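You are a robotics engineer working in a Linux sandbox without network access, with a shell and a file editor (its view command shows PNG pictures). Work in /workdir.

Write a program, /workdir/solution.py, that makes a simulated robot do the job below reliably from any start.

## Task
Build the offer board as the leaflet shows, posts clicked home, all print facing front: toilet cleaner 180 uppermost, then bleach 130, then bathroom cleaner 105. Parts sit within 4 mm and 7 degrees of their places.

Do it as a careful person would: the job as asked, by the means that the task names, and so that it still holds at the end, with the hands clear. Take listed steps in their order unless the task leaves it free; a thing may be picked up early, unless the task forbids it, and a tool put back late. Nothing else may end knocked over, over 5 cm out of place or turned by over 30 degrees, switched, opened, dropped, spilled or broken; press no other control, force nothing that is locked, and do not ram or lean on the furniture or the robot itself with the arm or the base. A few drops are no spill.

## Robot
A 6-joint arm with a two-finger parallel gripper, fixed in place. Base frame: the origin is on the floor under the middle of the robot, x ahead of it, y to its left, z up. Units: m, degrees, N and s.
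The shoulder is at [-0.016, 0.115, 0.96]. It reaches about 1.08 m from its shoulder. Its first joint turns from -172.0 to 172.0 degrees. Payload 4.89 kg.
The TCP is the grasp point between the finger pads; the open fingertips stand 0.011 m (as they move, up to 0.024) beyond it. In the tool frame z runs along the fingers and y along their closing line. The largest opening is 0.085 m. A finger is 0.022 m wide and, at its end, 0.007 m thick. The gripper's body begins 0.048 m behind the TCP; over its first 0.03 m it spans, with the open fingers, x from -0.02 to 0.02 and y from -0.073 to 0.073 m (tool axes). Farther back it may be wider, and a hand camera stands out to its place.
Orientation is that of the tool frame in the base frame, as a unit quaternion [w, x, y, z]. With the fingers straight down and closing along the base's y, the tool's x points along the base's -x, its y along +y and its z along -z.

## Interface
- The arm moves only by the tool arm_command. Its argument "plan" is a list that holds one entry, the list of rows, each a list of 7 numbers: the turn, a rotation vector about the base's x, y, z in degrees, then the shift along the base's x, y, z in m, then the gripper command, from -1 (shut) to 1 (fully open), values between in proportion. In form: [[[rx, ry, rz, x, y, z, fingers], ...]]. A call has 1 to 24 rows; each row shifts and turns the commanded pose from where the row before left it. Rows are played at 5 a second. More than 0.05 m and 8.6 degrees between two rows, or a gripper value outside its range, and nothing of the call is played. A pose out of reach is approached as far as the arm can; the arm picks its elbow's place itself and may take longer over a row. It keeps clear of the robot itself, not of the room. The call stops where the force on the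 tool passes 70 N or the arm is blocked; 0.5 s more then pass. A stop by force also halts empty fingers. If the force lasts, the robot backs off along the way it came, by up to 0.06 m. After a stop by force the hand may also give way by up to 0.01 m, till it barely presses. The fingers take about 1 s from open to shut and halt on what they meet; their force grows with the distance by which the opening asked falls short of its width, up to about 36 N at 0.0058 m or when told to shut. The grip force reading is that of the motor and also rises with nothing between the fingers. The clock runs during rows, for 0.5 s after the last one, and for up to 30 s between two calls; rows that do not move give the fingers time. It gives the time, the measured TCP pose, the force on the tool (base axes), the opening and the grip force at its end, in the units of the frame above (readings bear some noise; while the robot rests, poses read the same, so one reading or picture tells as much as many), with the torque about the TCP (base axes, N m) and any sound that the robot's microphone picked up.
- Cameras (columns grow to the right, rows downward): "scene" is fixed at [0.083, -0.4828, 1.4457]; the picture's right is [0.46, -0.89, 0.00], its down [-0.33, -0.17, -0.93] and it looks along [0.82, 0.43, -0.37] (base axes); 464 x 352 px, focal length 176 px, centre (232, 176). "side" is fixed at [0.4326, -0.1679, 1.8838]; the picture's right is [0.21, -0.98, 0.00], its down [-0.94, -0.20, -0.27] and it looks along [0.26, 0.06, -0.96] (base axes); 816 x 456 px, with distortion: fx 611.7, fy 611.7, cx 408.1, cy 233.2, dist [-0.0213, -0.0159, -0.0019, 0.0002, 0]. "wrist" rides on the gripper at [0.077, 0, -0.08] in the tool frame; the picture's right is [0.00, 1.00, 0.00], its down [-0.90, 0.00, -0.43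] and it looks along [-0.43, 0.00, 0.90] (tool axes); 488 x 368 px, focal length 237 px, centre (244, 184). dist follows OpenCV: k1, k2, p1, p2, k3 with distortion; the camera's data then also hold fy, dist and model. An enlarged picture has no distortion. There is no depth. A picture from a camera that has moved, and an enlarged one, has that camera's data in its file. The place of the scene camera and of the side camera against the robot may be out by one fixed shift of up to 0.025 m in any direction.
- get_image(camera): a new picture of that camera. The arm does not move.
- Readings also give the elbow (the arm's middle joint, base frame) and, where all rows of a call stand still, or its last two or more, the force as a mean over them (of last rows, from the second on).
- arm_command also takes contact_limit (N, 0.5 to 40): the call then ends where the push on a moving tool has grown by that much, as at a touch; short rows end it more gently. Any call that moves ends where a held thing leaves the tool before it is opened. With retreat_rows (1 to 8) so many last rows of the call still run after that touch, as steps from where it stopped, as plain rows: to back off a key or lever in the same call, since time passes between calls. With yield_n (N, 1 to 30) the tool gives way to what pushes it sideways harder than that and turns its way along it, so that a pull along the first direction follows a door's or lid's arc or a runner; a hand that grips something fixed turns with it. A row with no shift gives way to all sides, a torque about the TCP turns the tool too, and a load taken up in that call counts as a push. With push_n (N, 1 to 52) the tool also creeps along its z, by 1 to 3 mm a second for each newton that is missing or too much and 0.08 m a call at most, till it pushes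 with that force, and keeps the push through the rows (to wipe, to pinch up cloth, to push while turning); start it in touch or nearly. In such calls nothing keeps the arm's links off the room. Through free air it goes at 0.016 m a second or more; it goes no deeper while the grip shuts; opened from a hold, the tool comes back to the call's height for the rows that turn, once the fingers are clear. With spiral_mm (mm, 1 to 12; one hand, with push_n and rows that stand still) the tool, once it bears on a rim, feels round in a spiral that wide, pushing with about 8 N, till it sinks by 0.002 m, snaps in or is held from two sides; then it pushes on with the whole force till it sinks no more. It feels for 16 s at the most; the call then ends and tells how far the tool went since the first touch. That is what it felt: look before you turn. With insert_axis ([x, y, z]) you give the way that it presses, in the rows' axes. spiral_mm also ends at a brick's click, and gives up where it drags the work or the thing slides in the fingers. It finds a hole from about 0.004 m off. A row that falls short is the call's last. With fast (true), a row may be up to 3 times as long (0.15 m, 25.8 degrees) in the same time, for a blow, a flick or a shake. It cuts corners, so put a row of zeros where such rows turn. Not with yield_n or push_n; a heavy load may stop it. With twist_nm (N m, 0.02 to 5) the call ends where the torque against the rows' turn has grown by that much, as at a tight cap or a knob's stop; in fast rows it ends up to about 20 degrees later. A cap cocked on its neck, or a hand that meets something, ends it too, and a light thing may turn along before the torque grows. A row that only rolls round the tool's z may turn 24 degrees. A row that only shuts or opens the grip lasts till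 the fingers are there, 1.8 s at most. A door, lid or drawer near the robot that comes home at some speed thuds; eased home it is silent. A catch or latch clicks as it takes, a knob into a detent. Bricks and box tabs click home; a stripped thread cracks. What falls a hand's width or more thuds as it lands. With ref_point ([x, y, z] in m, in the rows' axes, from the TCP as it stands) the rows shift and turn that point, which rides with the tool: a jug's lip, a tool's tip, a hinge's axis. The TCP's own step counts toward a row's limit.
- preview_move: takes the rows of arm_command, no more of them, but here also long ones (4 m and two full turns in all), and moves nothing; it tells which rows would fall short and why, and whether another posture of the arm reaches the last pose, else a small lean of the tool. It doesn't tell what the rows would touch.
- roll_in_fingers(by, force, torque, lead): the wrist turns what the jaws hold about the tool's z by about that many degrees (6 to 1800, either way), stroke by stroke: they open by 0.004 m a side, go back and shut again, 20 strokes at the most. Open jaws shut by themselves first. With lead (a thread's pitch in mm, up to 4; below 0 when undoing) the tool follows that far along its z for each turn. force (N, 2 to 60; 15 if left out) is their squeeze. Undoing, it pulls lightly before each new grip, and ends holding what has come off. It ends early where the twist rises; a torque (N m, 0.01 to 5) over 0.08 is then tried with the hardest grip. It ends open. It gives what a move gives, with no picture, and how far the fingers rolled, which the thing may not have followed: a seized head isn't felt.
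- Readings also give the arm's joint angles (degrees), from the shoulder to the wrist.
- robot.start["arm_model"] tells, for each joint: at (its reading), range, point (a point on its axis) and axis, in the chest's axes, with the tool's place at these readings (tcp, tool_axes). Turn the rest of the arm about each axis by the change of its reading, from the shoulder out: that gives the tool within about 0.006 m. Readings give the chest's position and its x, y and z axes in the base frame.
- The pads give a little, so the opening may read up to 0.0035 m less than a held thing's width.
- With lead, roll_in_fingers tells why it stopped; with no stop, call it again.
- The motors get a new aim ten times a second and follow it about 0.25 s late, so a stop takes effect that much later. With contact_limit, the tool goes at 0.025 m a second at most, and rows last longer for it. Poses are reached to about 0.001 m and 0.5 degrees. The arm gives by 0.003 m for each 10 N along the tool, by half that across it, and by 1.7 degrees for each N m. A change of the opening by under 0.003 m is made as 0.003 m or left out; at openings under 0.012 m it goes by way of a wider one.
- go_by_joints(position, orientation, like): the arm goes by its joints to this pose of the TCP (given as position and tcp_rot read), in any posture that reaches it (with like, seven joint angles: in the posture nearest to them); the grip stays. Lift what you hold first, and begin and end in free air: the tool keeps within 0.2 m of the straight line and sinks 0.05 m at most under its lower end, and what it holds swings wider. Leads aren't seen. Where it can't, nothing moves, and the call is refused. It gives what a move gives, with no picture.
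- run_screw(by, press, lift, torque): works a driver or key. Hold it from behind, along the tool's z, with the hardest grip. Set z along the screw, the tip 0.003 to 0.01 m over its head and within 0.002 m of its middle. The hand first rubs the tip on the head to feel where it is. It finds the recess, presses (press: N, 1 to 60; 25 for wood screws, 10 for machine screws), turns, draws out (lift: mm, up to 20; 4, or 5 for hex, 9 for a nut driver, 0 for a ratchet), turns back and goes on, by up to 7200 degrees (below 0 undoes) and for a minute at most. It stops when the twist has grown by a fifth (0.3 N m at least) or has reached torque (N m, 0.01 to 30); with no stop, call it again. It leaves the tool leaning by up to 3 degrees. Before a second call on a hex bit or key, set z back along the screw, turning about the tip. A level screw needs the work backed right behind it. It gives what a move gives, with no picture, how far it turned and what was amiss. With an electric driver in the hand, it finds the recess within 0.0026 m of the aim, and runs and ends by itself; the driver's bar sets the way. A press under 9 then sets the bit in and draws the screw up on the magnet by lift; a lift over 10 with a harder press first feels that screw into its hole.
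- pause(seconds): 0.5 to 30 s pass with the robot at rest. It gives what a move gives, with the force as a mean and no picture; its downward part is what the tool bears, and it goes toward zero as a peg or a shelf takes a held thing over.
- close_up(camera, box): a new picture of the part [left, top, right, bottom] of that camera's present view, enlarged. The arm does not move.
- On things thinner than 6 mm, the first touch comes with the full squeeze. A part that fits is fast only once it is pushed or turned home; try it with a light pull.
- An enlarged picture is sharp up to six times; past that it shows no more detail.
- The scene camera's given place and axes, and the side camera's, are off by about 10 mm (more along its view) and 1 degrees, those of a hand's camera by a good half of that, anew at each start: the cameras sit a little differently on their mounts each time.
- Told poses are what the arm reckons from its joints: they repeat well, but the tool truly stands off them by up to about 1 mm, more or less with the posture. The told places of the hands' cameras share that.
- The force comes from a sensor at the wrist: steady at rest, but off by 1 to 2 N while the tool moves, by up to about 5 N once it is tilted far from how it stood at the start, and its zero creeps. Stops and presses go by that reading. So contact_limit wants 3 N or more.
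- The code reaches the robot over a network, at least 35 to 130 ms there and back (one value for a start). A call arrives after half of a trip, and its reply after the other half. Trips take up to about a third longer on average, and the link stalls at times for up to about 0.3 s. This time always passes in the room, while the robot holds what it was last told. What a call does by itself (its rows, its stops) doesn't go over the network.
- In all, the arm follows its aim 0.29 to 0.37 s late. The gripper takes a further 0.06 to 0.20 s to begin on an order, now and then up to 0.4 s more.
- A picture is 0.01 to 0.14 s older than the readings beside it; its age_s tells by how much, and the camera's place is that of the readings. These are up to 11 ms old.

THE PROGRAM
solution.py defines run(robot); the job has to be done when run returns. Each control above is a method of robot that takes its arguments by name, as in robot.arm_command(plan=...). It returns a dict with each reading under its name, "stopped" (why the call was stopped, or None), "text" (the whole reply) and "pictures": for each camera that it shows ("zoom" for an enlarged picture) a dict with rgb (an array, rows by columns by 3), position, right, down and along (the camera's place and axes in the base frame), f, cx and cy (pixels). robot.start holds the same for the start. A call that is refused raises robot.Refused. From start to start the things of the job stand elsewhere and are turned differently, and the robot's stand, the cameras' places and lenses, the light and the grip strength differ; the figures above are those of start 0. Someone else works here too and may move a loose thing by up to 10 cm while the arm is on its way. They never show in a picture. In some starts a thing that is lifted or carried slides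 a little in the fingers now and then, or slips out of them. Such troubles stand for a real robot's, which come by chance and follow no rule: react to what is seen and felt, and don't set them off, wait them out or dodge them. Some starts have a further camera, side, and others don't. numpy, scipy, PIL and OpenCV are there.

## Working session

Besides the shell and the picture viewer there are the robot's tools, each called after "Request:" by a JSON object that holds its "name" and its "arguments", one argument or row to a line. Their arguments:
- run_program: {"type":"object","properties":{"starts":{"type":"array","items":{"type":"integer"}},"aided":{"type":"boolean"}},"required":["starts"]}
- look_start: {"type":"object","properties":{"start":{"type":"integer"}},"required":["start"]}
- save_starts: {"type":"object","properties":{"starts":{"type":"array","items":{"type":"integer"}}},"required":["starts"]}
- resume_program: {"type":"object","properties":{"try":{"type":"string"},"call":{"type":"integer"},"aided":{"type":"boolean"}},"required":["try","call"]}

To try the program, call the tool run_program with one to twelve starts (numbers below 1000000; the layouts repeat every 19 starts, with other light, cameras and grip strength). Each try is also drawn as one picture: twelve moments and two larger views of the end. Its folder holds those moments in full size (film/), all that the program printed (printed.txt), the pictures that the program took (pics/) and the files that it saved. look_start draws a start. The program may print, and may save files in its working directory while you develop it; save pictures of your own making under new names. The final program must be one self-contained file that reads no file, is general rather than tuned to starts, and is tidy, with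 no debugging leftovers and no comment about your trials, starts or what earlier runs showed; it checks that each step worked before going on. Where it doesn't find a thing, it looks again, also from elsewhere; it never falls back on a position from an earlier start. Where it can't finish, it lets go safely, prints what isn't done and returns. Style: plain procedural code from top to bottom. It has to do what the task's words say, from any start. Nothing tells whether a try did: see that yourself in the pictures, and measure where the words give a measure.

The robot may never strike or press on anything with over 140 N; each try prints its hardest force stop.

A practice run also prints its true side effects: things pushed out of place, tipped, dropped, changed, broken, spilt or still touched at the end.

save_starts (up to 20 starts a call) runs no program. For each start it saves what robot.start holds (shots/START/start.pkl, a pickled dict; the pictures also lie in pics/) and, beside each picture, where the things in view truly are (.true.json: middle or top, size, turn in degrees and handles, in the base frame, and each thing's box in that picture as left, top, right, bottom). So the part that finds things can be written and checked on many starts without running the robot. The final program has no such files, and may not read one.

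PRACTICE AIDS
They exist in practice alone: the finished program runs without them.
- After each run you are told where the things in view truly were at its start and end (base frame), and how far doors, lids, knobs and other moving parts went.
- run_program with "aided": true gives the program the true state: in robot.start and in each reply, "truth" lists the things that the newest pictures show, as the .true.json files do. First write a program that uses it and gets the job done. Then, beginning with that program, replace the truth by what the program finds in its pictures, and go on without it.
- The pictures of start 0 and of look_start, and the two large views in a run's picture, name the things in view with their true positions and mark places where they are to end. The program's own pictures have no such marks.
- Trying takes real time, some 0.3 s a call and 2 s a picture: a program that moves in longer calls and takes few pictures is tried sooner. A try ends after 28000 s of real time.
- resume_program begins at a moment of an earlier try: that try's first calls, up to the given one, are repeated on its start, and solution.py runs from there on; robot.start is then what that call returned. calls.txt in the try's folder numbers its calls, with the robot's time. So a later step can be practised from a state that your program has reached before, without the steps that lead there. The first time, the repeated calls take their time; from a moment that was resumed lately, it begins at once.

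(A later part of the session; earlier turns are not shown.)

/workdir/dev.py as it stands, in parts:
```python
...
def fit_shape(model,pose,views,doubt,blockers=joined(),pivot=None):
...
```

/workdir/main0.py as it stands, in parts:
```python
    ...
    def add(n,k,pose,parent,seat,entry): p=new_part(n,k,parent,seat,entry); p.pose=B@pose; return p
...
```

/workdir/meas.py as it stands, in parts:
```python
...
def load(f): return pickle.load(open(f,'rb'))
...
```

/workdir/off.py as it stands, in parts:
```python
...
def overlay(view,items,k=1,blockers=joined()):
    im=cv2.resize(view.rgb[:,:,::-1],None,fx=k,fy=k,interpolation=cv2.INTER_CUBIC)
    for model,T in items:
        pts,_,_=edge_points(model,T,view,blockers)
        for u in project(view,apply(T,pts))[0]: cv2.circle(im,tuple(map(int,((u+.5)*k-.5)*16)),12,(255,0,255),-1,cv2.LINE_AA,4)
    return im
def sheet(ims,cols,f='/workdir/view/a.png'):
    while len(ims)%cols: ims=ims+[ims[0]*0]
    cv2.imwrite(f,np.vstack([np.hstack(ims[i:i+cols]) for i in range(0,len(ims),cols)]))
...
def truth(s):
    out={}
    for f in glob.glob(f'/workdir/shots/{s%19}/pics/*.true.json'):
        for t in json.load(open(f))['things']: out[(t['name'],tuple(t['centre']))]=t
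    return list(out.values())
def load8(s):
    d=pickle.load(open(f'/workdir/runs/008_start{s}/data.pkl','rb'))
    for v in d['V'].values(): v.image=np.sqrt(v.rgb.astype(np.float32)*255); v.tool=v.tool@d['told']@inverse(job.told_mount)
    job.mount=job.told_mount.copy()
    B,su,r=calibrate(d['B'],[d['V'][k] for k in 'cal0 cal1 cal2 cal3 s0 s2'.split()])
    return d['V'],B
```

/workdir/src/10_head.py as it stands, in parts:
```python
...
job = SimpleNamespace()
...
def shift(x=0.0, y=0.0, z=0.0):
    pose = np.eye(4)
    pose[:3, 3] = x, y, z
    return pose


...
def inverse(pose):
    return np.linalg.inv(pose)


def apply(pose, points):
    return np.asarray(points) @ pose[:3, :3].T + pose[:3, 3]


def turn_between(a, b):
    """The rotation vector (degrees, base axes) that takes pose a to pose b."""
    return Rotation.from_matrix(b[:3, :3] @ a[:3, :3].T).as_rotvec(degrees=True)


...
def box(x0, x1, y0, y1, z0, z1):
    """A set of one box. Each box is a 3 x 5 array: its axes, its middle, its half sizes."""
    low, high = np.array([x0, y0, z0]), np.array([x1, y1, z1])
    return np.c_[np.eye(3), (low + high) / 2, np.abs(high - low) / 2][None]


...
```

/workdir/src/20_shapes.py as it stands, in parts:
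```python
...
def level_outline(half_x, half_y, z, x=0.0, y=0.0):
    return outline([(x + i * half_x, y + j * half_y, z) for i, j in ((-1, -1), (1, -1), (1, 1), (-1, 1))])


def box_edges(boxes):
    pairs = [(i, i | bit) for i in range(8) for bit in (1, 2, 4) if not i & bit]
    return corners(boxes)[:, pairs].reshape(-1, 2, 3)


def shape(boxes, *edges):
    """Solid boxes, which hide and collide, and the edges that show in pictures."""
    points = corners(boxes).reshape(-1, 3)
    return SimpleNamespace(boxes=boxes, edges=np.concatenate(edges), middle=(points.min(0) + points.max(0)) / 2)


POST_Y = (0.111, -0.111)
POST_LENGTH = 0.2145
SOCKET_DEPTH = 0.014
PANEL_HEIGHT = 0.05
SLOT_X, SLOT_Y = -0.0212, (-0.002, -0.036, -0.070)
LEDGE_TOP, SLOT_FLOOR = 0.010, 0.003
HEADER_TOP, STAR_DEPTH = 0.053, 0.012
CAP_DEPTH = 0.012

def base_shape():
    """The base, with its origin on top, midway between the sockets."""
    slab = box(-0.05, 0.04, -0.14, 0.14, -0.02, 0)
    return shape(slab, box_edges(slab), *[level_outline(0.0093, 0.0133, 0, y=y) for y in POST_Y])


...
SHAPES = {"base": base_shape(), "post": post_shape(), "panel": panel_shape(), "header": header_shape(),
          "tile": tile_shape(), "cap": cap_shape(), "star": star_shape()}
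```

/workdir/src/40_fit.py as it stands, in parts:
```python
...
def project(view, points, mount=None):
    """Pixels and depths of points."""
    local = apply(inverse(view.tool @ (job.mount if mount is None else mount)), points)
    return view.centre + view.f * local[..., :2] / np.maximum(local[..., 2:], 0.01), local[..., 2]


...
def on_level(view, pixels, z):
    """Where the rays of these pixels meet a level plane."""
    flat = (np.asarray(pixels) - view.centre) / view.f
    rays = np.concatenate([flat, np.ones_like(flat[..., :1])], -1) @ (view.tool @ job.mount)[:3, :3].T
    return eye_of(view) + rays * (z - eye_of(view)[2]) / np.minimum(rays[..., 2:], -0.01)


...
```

View /workdir/view/a.png

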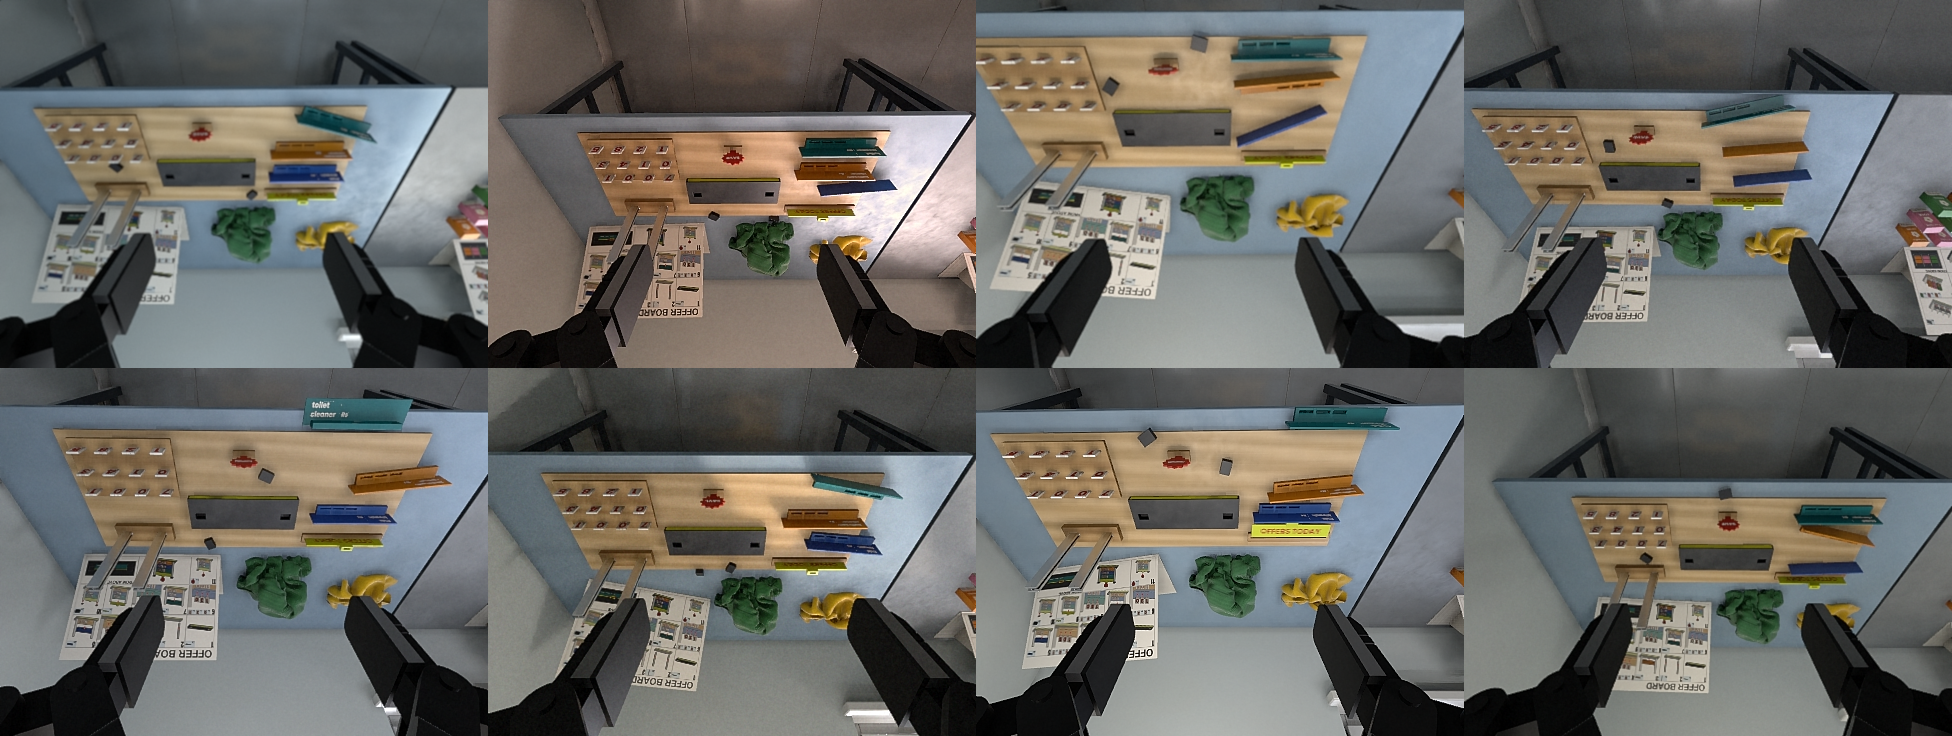

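```bash
cd /workdir && cat > /tmp/d3.py <<'E'
exec(open('/workdir/off.py').read())
import os
D={}
for s in (19,23,27,28,30,31,34,35):
    V,B=load8(s); D[s]=(V,B,job.mount.copy())
pickle.dump(D,open('/tmp/D8.pkl','wb'))
for s,b,t in ((19,[(55,206),(168,208)],[(32,303),(175,303)]),(27,[(44,183),(189,196)],[(12,300),(164,335)]),(31,[(110,200),(212,215)],[(72,292),(209,323)]),(30,[(83,186),(216,188)],[(60,292),(217,291)])):
    V,B,job.mount=D[s]; v=V['over']
    p=on_level(v,np.array(b,float),B[2,3]-0.029); W=np.linalg.norm(p[0]-p[1])
    z=min(np.arange(0.75,1.2,0.005),key=lambda z:abs(np.linalg.norm(np.diff(on_level(v,np.array(t,float),z),axis=0))-W))
    print(s,apply(inverse(B),p).round(3).tolist(),W.round(3),apply(inverse(B),on_level(v,np.array(t,float),z)).round(3).tolist())
rows=[]
for s in (19,23,27,35):
    V,B,job.mount=D[s]; row=[]
    for x in (-0.165,-0.117,-0.069):
        for y in (-0.185,-0.243,-0.301,-0.359):
            T=B@shift(x,y,-0.018); v=V['s3']
            yy,zz=np.meshgrid(np.linspace(0.013,-0.013,104),np.linspace(0.04,0,160))
            px=project(v,apply(T,np.stack([yy*0-0.0025,yy,zz],-1)))[0].astype(np.float32)
            row.append(cv2.remap(v.rgb[:,:,::-1],px,None,cv2.INTER_LINEAR))
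    rows+=row
sheet(rows,12)
E
python3 /tmp/d3.py
```

```text
19 [[0.152, -0.542, -0.028], [0.166, -0.157, -0.028]] 0.385 [[0.222, -0.469, 0.265], [0.23, -0.083, 0.265]]
27 [[0.184, -0.499, -0.029], [0.244, -0.064, -0.028]] 0.439 [[0.36, -0.508, 0.246], [0.637, -0.164, 0.247]]
31 [[0.122, -0.392, -0.029], [0.195, -0.064, -0.028]] 0.336 [[0.098, -0.333, 0.284], [0.278, -0.048, 0.285]]
30 [[0.161, -0.499, -0.029], [0.166, -0.083, -0.029]] 0.416 [[0.298, -0.481, 0.24], [0.292, -0.066, 0.24]]
```

View /workdir/view/a.png

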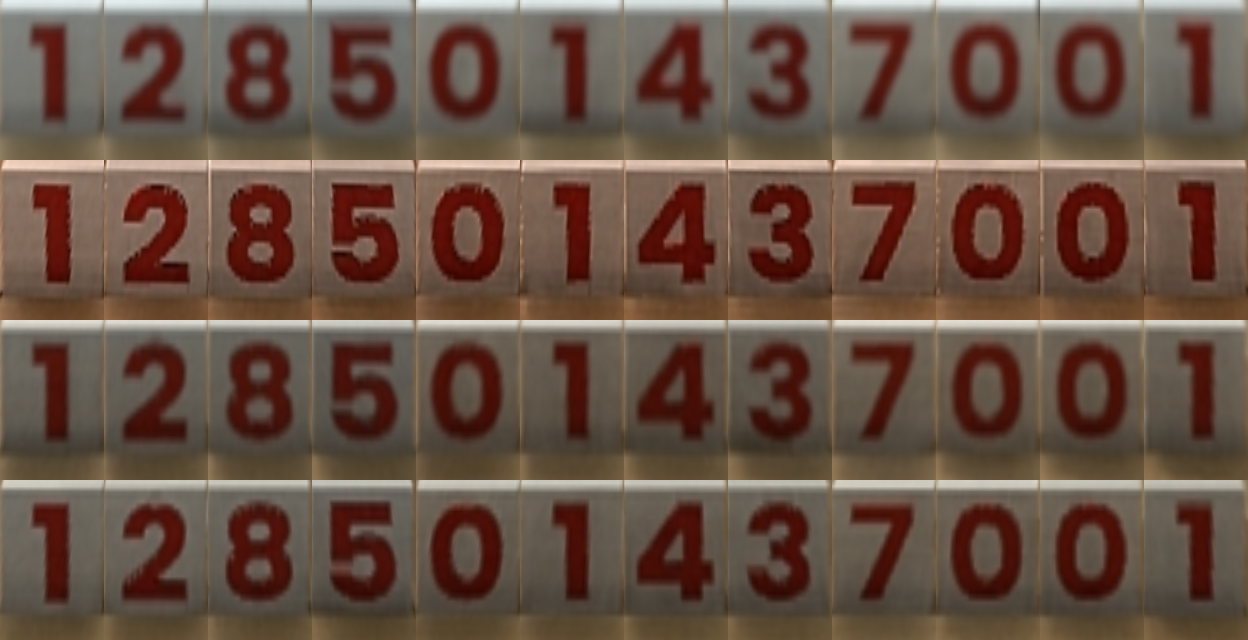

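```bash
cd /workdir && sed -i 's/slab = box(-0.05, 0.04, -0.14, 0.14, -0.02, 0)/slab = box(-0.05, 0.04, -0.14, 0.14, -0.022, 0)/' src/20_shapes.py && cat > /tmp/d4.py <<'E'
exec(open('/workdir/off.py').read())
D={}; R={}
def top(x0,x1,y0,y1,z):
    return shape(box(x0,x1,y0,y1,z-0.001,z),level_outline((x1-x0)/2,(y1-y0)/2,z,(x0+x1)/2,(y0+y1)/2))
for s in (19,23,27,28,30,31,34,35):
    V,B=load8(s); D[s]=(V,B,job.mount.copy()); vs=[V[k] for k in V if k!='over']
    R.setdefault('B',[]).append(np.r_[0,0,B[2,3]*1000,turn_between(np.eye(4),B),0])
    items=[('tray',top(-0.2,0.118,-0.405,0.405,-0.022),np.eye(4)),('rack',top(-0.184,-0.048,-0.384,-0.16,-0.013),np.eye(4)),
      ('starh',top(-0.161,-0.137,-0.025,0.025,-0.014),np.eye(4)),('headh',top(0.066,0.096,0.17,0.4,-0.012),np.eye(4)),('posth',top(0.036,0.086,-0.345,-0.2,0.008),np.eye(4)),
      ('star',SHAPES['star'],shift(-0.15,0,-0.02)),('post',SHAPES['post'],shift(0.06,-0.225,-0.018))]
    if s!=34: items.append(('header',SHAPES['header'],shift(0.08,0.285,-0.02)))
    items+=[('tile',SHAPES['tile'],shift(x,y,-0.02)) for x,y in ((-0.165,-0.185),(-0.117,-0.243),(-0.069,-0.359))]
    for n,m,T in items:
        f=fit_shape(m,B@T,vs,(2,2,2,0.3,1,0.3)); d=inverse(B@T@shift(*m.middle))@f.pose@shift(*m.middle)
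        R.setdefault(n,[]).append(np.r_[d[:3,3]*1000,turn_between(np.eye(4),d),f.support])
pickle.dump(D,open('/tmp/D8.pkl','wb'))
for n,r in R.items(): print(n,np.median(r,0).round(2),np.std(r,0).round(2))
E
python3 /tmp/d4.py; python3 - <<'E'
exec(open('/workdir/off.py').read())
seen=set()
for s in range(19):
  for t in truth(s):
    k=t['name']
    if k not in seen: seen.add(k); print(s,t['name'],t['size'],t['foot_top_z'],t.get('tilt'))
    elif t.get('tilt',0)>1 or ('tile' not in k and 'star' not in k and abs(t['foot_top_z'][0]-0.75)>0.002): print('   ',s,k,t['centre'],t['size'],t['foot_top_z'],t['tilt'])
E
```

```text
B [  0.     0.   770.31  -0.02   0.11   0.02   0.  ] [0.   0.   0.32 0.04 0.15 0.04 0.  ]
tray [ 0.61 -4.31  0.12  0.05 -0.55 -0.02  0.61] [0.13 0.27 0.2  0.06 0.18 0.02 0.05]
rack [-0.88 -0.51 -0.24 -0.07  0.19 -0.01  0.59] [0.25 0.13 0.48 0.05 0.2  0.02 0.03]
starh [-0.87  0.25  1.14  0.01 -0.02 -0.    0.4 ] [0.15 0.06 0.55 0.01 0.09 0.01 0.03]
headh [-0.92  0.23 -0.12 -0.01  0.48  0.01  0.47] [0.29 0.18 0.38 0.04 0.26 0.06 0.05]
posth [-4.91 -2.37 -0.43  0.03 -0.02  0.    0.32] [0.3  1.21 0.44 0.02 0.14 0.01 0.02]
star [-0.19  0.12 -0.69  0.03  0.28  0.03  0.6 ] [0.26 0.09 0.46 0.05 0.37 0.03 0.05]
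post [ 0.01 -0.09 -1.16  0.04  0.    0.03  0.55] [0.2  0.12 0.26 0.07 0.16 0.02 0.02]
header [ 0.21  0.35 -1.53 -0.05  1.55 -0.05  0.47] [0.18 0.18 0.52 0.09 0.53 0.07 0.05]
tile [ 0.23  0.03 -0.54  0.   -0.53  0.01  0.59] [0.32 0.24 0.6  0.02 0.52 0.03 0.07]
0 orange offer panel [0.215, 0.03, 0.05] [0.749, 0.799] 0
0 figure one tile [0.026, 0.005, 0.04] [0.751, 0.791] 0
0 figure zero tile [0.026, 0.005, 0.04] [0.751, 0.791] 0
0 figure five tile [0.026, 0.005, 0.04] [0.751, 0.791] 0
0 blue offer panel [0.215, 0.03, 0.05] [0.749, 0.799] 0
0 figure three tile [0.026, 0.005, 0.04] [0.751, 0.791] 0
0 teal offer panel [0.215, 0.03, 0.05] [0.749, 0.799] 0
0 figure eight tile [0.026, 0.005, 0.04] [0.751, 0.791] 0
0 yellow header panel [0.215, 0.014, 0.053] [0.751, 0.804] 0
0 post cap [0.032, 0.024, 0.016] [0.749, 0.765] 0
0 red star [0.06, 0.004, 0.074] [0.751, 0.825] 0
    3 post cap [0.403, 0.042, 0.754] [0.032, 0.024, 0.016] [0.74, 0.769] 20
    4 post cap [0.944, 0.139, 0.753] [0.032, 0.024, 0.016] [0.74, 0.766] 29
    7 post cap [0.392, -0.075, 0.752] [0.032, 0.024, 0.016] [0.74, 0.764] 90
    9 teal offer panel [0.551, 0.095, 0.772] [0.215, 0.03, 0.05] [0.739, 0.805] 13
    11 teal offer panel [0.426, 0.23, 0.755] [0.215, 0.03, 0.05] [0.74, 0.77] 90
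    12 post cap [0.888, -0.11, 0.755] [0.032, 0.024, 0.016] [0.74, 0.77] 29
    13 teal offer panel [0.444, 0.231, 0.765] [0.215, 0.03, 0.05] [0.74, 0.79] 0
    13 post cap [0.45, -0.158, 0.753] [0.032, 0.024, 0.016] [0.74, 0.766] 29
    15 teal offer panel [0.437, 0.237, 0.765] [0.215, 0.03, 0.05] [0.74, 0.79] 0
    15 yellow header panel [0.71, 0.184, 0.759] [0.215, 0.014, 0.053] [0.749, 0.769] 97
    16 post cap [0.599, 0.039, 0.753] [0.032, 0.024, 0.016] [0.74, 0.766] 29
```

```bash
cd /workdir && cat > /tmp/d5.py <<'E'
exec(open('/workdir/off.py').read())
D=pickle.load(open('/tmp/D8.pkl','rb'))
F={'tray':(-0.2,0.119,-0.41,0.41,-0.022),'rack':(-0.185,-0.049,-0.384,-0.16,-0.013),'starh':(-0.162,-0.138,-0.025,0.025,-0.013),'headh':(0.065,0.095,0.17,0.4,-0.012),'posth':(0.036,0.086,-0.345,-0.2,0.008)}
for n,(x0,x1,y0,y1,z) in F.items():
    out=[]
    for k,e in enumerate([[(x0,y0,z),(x0,y1,z)],[(x1,y0,z),(x1,y1,z)],[(x0,y0,z),(x1,y0,z)],[(x0,y1,z),(x1,y1,z)]]):
        r=[]
        for s,(V,B,job.mount) in D.items():
            m=shape(box(0,1e-4,0,1e-4,-1,-1.001),np.array([e])); m.middle=np.mean(e,0)
            vs=[V[q] for q in V if q!='over']
            f=fit_shape(m,B,vs,(4,0.01,0.3,0.01,0.01,0.01) if k<2 else (0.01,4,0.3,0.01,0.01,0.01))
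            r.append(apply(inverse(B)@f.pose,m.middle)[k//2])
        out.append(f"{np.median(r):.4f}({np.std(r)*1000:.1f})")
    print(n,out)
V,B,job.mount=D[23]
ims=[overlay(V[k],[(shape(b,box_edges(b)),B) for b in [box(x0,x1,y0,y1,-0.022 if n!='tray' else -0.031,z) for n,(x0,x1,y0,y1,z) in F.items()]],1.5) for k in ('s2','s0')]
sheet(ims,2)
E
python3 /tmp/d5.py
```

```text
tray ['-0.1996(0.2)', '0.1197(0.3)', '-0.4092(0.2)', '0.4098(0.2)']
rack ['-0.1849(0.4)', '-0.0497(2.7)', '-0.3849(0.1)', '-0.1602(0.1)']
starh ['-0.1617(0.3)', '-0.1381(0.2)', '-0.0245(0.1)', '0.0249(0.1)']
headh ['0.0653(4.4)', '0.0937(3.7)', '0.1701(0.1)', '0.4004(3.9)']
posth ['0.0306(0.4)', '0.0807(1.9)', '-0.3474(0.3)', '-0.1974(0.5)']
```

View /workdir/view/a.png

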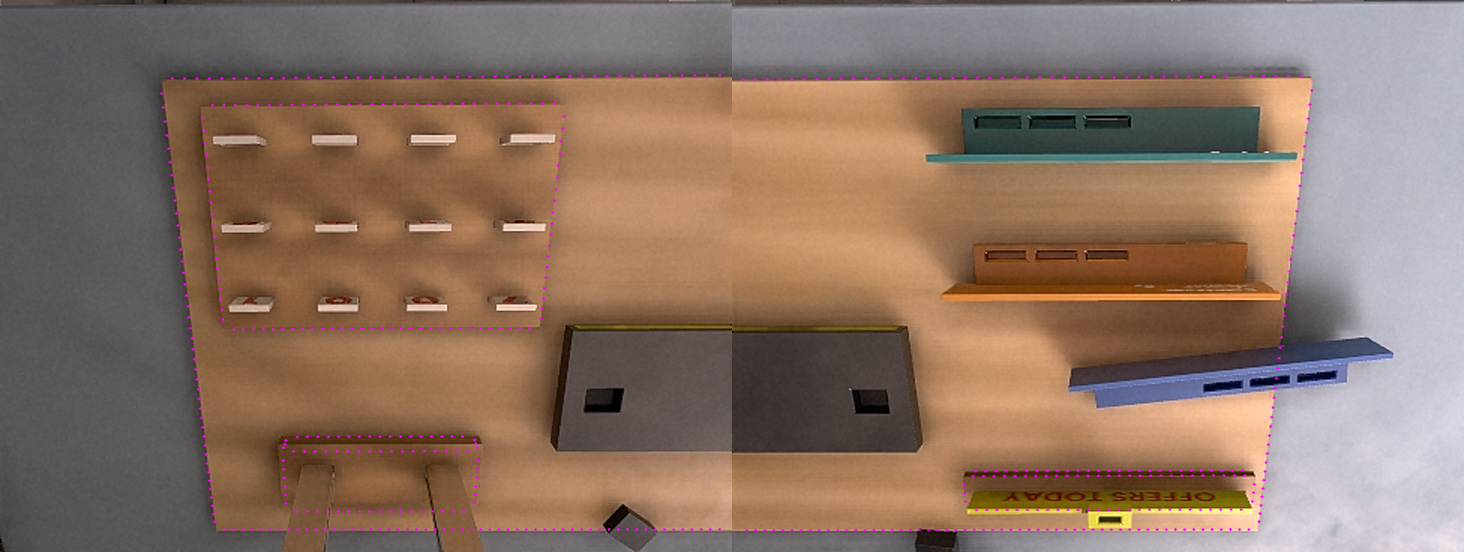

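```bash
cd /workdir && python3 - <<'E'
s=open('src/20_shapes.py').read()
s=s.replace("POST_LENGTH = 0.2145\nSOCKET_DEPTH = 0.014","POST_LENGTH = 0.2155\nSOCKET_DEPTH = 0.015")
s=s.replace("SLOT_X, SLOT_Y = -0.0212,","SLOT_X, SLOT_Y = -0.0206,").replace("CAP_DEPTH = 0.012","CAP_DEPTH = 0.01")
open('src/20_shapes.py','w').write(s)
E
cat > /tmp/d6.py <<'E'
exec(open('/workdir/off.py').read())
D=pickle.load(open('/tmp/D8.pkl','rb'))
def stat(view,mask=None):
    l=np.log(cv2.GaussianBlur(view.rgb.astype(np.float32),(0,0),1)+4)
    w=(l[...,0]-l[...,2])>np.median(ref[...,0]-ref[...,2])+0.3
    return np.median(np.c_[(l[...,0]-l[...,1])[w],(l[...,2]-l[...,1])[w],l.mean(2)[w]],0)
for s,(V,B,m) in D.items():
    ref=np.log(V['over'].rgb.astype(np.float32)+4)
    a=np.array([stat(v) for v in V.values()])
    print(s,a[0].round(2),'rg',(a[:,0]-a[0,0]).round(2).tolist(),'L',(a[:,2]-a[0,2]).round(2).tolist())
E
python3 /tmp/d6.py | sed 's/\([0-9]\.[0-9][0-9]\)[0-9]*/\1/g'
```

```text
19 [ 0.11 -0.24  4.8 ] rg [0.0, -0.00, -0.00, -0.00, -0.00, -0.00, -0.00, -0.0, 0.0, -0.00, -0.0] L [0.0, 0.23, 0.12, 0.20, 0.10, 0.11, 0.12, 0.07, 0.05, 0.15, 0.15]
23 [ 0.31 -0.37  4.61] rg [0.0, -0.00, -0.01, -0.01, -0.01, -0.01, -0.00, 0.0, 0.00, -0.00, -0.00] L [0.0, 0.18, 0.27, 0.25, 0.18, 0.23, 0.17, 0.03, -0.02, 0.18, -0.00]
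27 [ 0.16 -0.29  4.9 ] rg [0.0, -0.0, -0.00, -0.00, -0.00, -0.00, -0.00, 0.0, 0.00, -0.0, -0.0] L [0.0, 0.07, 0.05, 0.10, 0.07, 0.07, 0.12, -0.03, -0.09, 0.17, 0.02]
28 [ 0.17 -0.28  4.78] rg [0.0, -0.01, -0.00, -0.01, -0.01, -0.00, -0.00, -0.0, 0.00, -0.00, -0.00] L [0.0, 0.18, 0.18, 0.15, 0.05, 0.07, 0.09, -0.00, -0.07, 0.07, 0.15]
30 [ 0.15 -0.25  4.82] rg [0.0, -0.0, -0.0, -0.00, -0.00, -0.0, -0.0, 0.0, 0.01, -0.0, -0.0] L [0.0, -0.09, 0.01, -0.02, -0.0, 0.03, 0.03, -0.03, -0.23, 0.01, -0.05]
31 [ 0.2  -0.33  4.72] rg [0.0, -0.00, -0.0, -0.00, -0.00, 0.00, -0.0, -0.0, 0.0, -0.0, 0.0] L [0.0, 0.09, 0.00, -0.00, -0.0, 0.07, 0.01, -0.15, -0.18, 0.07, 0.10]
34 [ 0.16 -0.28  4.95] rg [0.0, -0.0, -0.00, -0.00, -0.00, -0.00, -0.0, 0.0, 0.01, -0.0, -0.0] L [0.0, -0.10, -0.05, -0.10, -0.10, -0.05, -0.03, -0.09, -0.31, 0.0, 0.02]
35 [ 0.16 -0.32  4.75] rg [0.0, -0.0, -0.00, -0.00, -0.00, -0.00, -0.00, 0.0, 0.00, -0.0, -0.0] L [0.0, 0.07, 0.03, -0.01, 0.05, -0.03, 0.07, -0.00, -0.05, 0.05, -0.0]
```

```bash
cd /workdir && cat > src/50_find.py <<'E'
# ---------------------------------------------------------------- colours

WOOD = np.array([0.17, -0.27])


def colour_logs(view):
    """Pictures of the log ratios of red and of blue to green, and of the log brightness."""
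    logs = np.log(cv2.GaussianBlur(view.rgb.astype(np.float32), (0, 0), 0.8) + 4)
    return logs[..., 0] - logs[..., 1], logs[..., 2] - logs[..., 1], logs.mean(2)


def colour_mask(view, colour):
    """Where a view shows a colour, judged against the wood of the tray."""
    red, blue, light = colour_logs(view)
    red, blue = red - job.cast[0], blue - job.cast[1]
    wood = np.hypot(red - WOOD[0], blue - WOOD[1]) < 0.12
    light -= np.median(light[wood]) if wood.mean() > 0.02 else np.median(light)
    plain = (np.hypot(red, blue) < 0.2) & ~wood & (blue > -0.14)
    scarlet = (red > 0.6) & (blue > -0.8 * red)
    return {"wood": wood, "red": scarlet, "orange": (red > 0.3) & (blue < -0.43) & ~scarlet,
            "yellow": (blue < -0.45) & (red < 0.1) & (red > -0.3), "teal": (red < -0.33) & (blue > 0.35 * red),
            "blue": (blue > 0.22) & (blue > -0.6 * red), "dark": plain & (light < -0.25),
            "white": plain & (light > 0.25) & (red > -0.08),
            "grey": plain & (light > -0.3) & (red > -0.06)}[colour]
E
cat > /tmp/d7.py <<'E'
exec(open('/workdir/off.py').read())
D=pickle.load(open('/tmp/D8.pkl','rb'))
P={'wood':(60,90,120),'grey':(150,150,150),'white':(255,255,255),'dark':(255,0,255),'red':(0,0,255),'orange':(0,140,255),'yellow':(0,255,255),'teal':(160,160,0),'blue':(255,0,0)}
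def lab(v):
    im=np.zeros_like(v.rgb)
    for c,p in P.items(): im[colour_mask(v,c)]=p
    return im
def cast(v):
    r,b,_=colour_logs(v); w=r-b>np.median(r-b)+0.3
    job.cast=np.array([np.median(r[w]),np.median(b[w])])-WOOD
ims=[]
for s in (23,31,34):
    V,B,job.mount=D[s]; cast(V['over'])
    ims+=[lab(V[k]) for k in ('over','s0','s1','s2')]
sheet(ims,4)
E
python3 /tmp/d7.py
```

```text
(no output)
```

View /workdir/view/a.png

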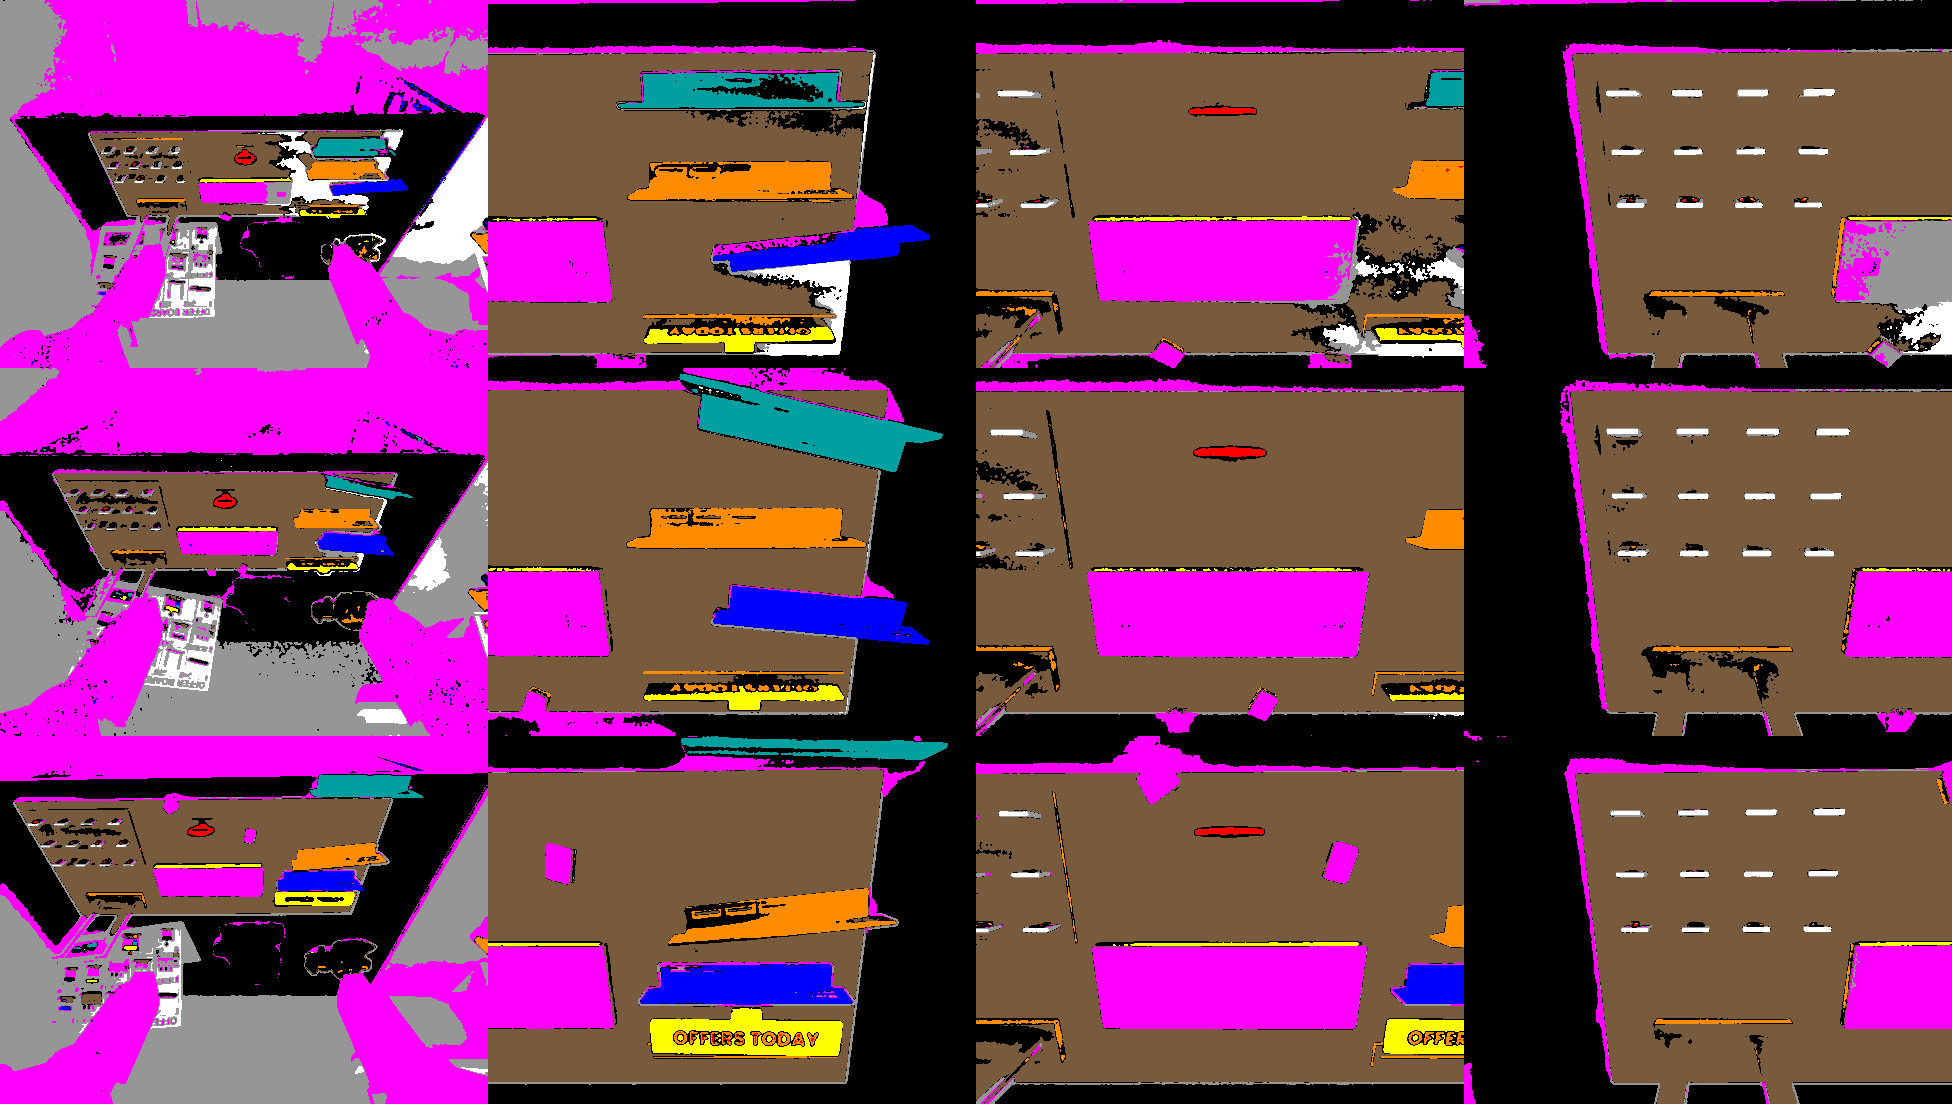

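```bash
cd /workdir && cat > /tmp/d8.py <<'E'
exec(open('/workdir/off.py').read())
D=pickle.load(open('/tmp/D8.pkl','rb'))
digs=[1,2,8,5,0,1,4,3,7,0,0,1]; acc={}
for s,(V,B,job.mount) in D.items():
    k=0
    for x in (-0.165,-0.117,-0.069):
        for y in (-0.185,-0.243,-0.301,-0.359):
            T=fit_shape(SHAPES['tile'],B@shift(x,y,-0.02),[V['s2'],V['s3']],(1,1,0.3,0.3,1,1)).pose; v=V['s3']
            yy,zz=np.meshgrid(0.013-(np.arange(52)+.5)*0.0005,0.04-(np.arange(80)+.5)*0.0005)
            px=project(v,apply(T,np.stack([yy*0-0.0025,yy,zz],-1)))[0].astype(np.float32)
            r=cv2.remap(colour_logs(v)[0],px,None,cv2.INTER_LINEAR)
            lo,hi=np.percentile(r[:60],[15,92]); acc.setdefault(digs[k],[]).append((r-lo)/(hi-lo)); k+=1
M={d:np.mean(a,0) for d,a in sorted(acc.items())}
for d,m in M.items():
    ys,xs=np.nonzero(m[:66]>0.5); print(d,0.04-ys.min()*.0005,0.04-(ys.max()+1)*.0005,xs.min(),xs.max())
rows=[' '.join(''.join('#' if v>0.45 else '.' for v in cv2.resize(m[8:60,2:50],(12,13),interpolation=cv2.INTER_AREA)[r]) for m in M.values()) for r in range(13)]
print('\n'.join(rows))
E
python3 /tmp/d8.py
```

```text
0 0.035500000000000004 0.0125 9 42
1 0.036000000000000004 0.0125 18 33
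2 0.036000000000000004 0.013000000000000001 11 40
3 0.036000000000000004 0.012 12 40
4 0.036000000000000004 0.012 8 43
5 0.036000000000000004 0.0125 11 41
7 0.036000000000000004 0.0125 11 40
8 0.036000000000000004 0.013000000000000001 10 41
....####.... ....####.... ....####.... ....####.... ......###... ..#######... ..########.. ....####....
...######... ....####.... ...######... ...######... .....####... ..#######... ..########.. ...######...
..###..###.. .....###.... ..###..###.. ...##..###.. .....####... ..###....... .......##... ..###..###..
..##....##.. .....###.... ...#...###.. .......###.. ....#####... ..###....... .......##... ..###..###..
..##....##.. .....###.... .......###.. ......###... ...###.##... ..#######... ......###... ...##..##...
..##....##.. .....###.... ......###... .....####... ...##..##... ..########.. ......##.... ...######...
..##....##.. .....###.... ......###... .....####... ..###..##... ..###..###.. .....###.... ..###..###..
..##....##.. .....###.... .....###.... .......###.. .####.####.. .......###.. .....##..... ..###..###..
..###..###.. .....###.... ...####..... ...#...###.. .#########.. ...#...###.. ....###..... ..###...##..
..########.. .....###.... ..######.... ..###..###.. ..########.. ..########.. ....###..... ..########..
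...######... .....###.... ..########.. ...######... .......##... ...######... ....##...... ...######...
....####.... ......##.... ...######... ....####.... .......##... ....####.... ....##...... .....##.....
............ ............ ............ ............ ............ ............ ............ ............
```

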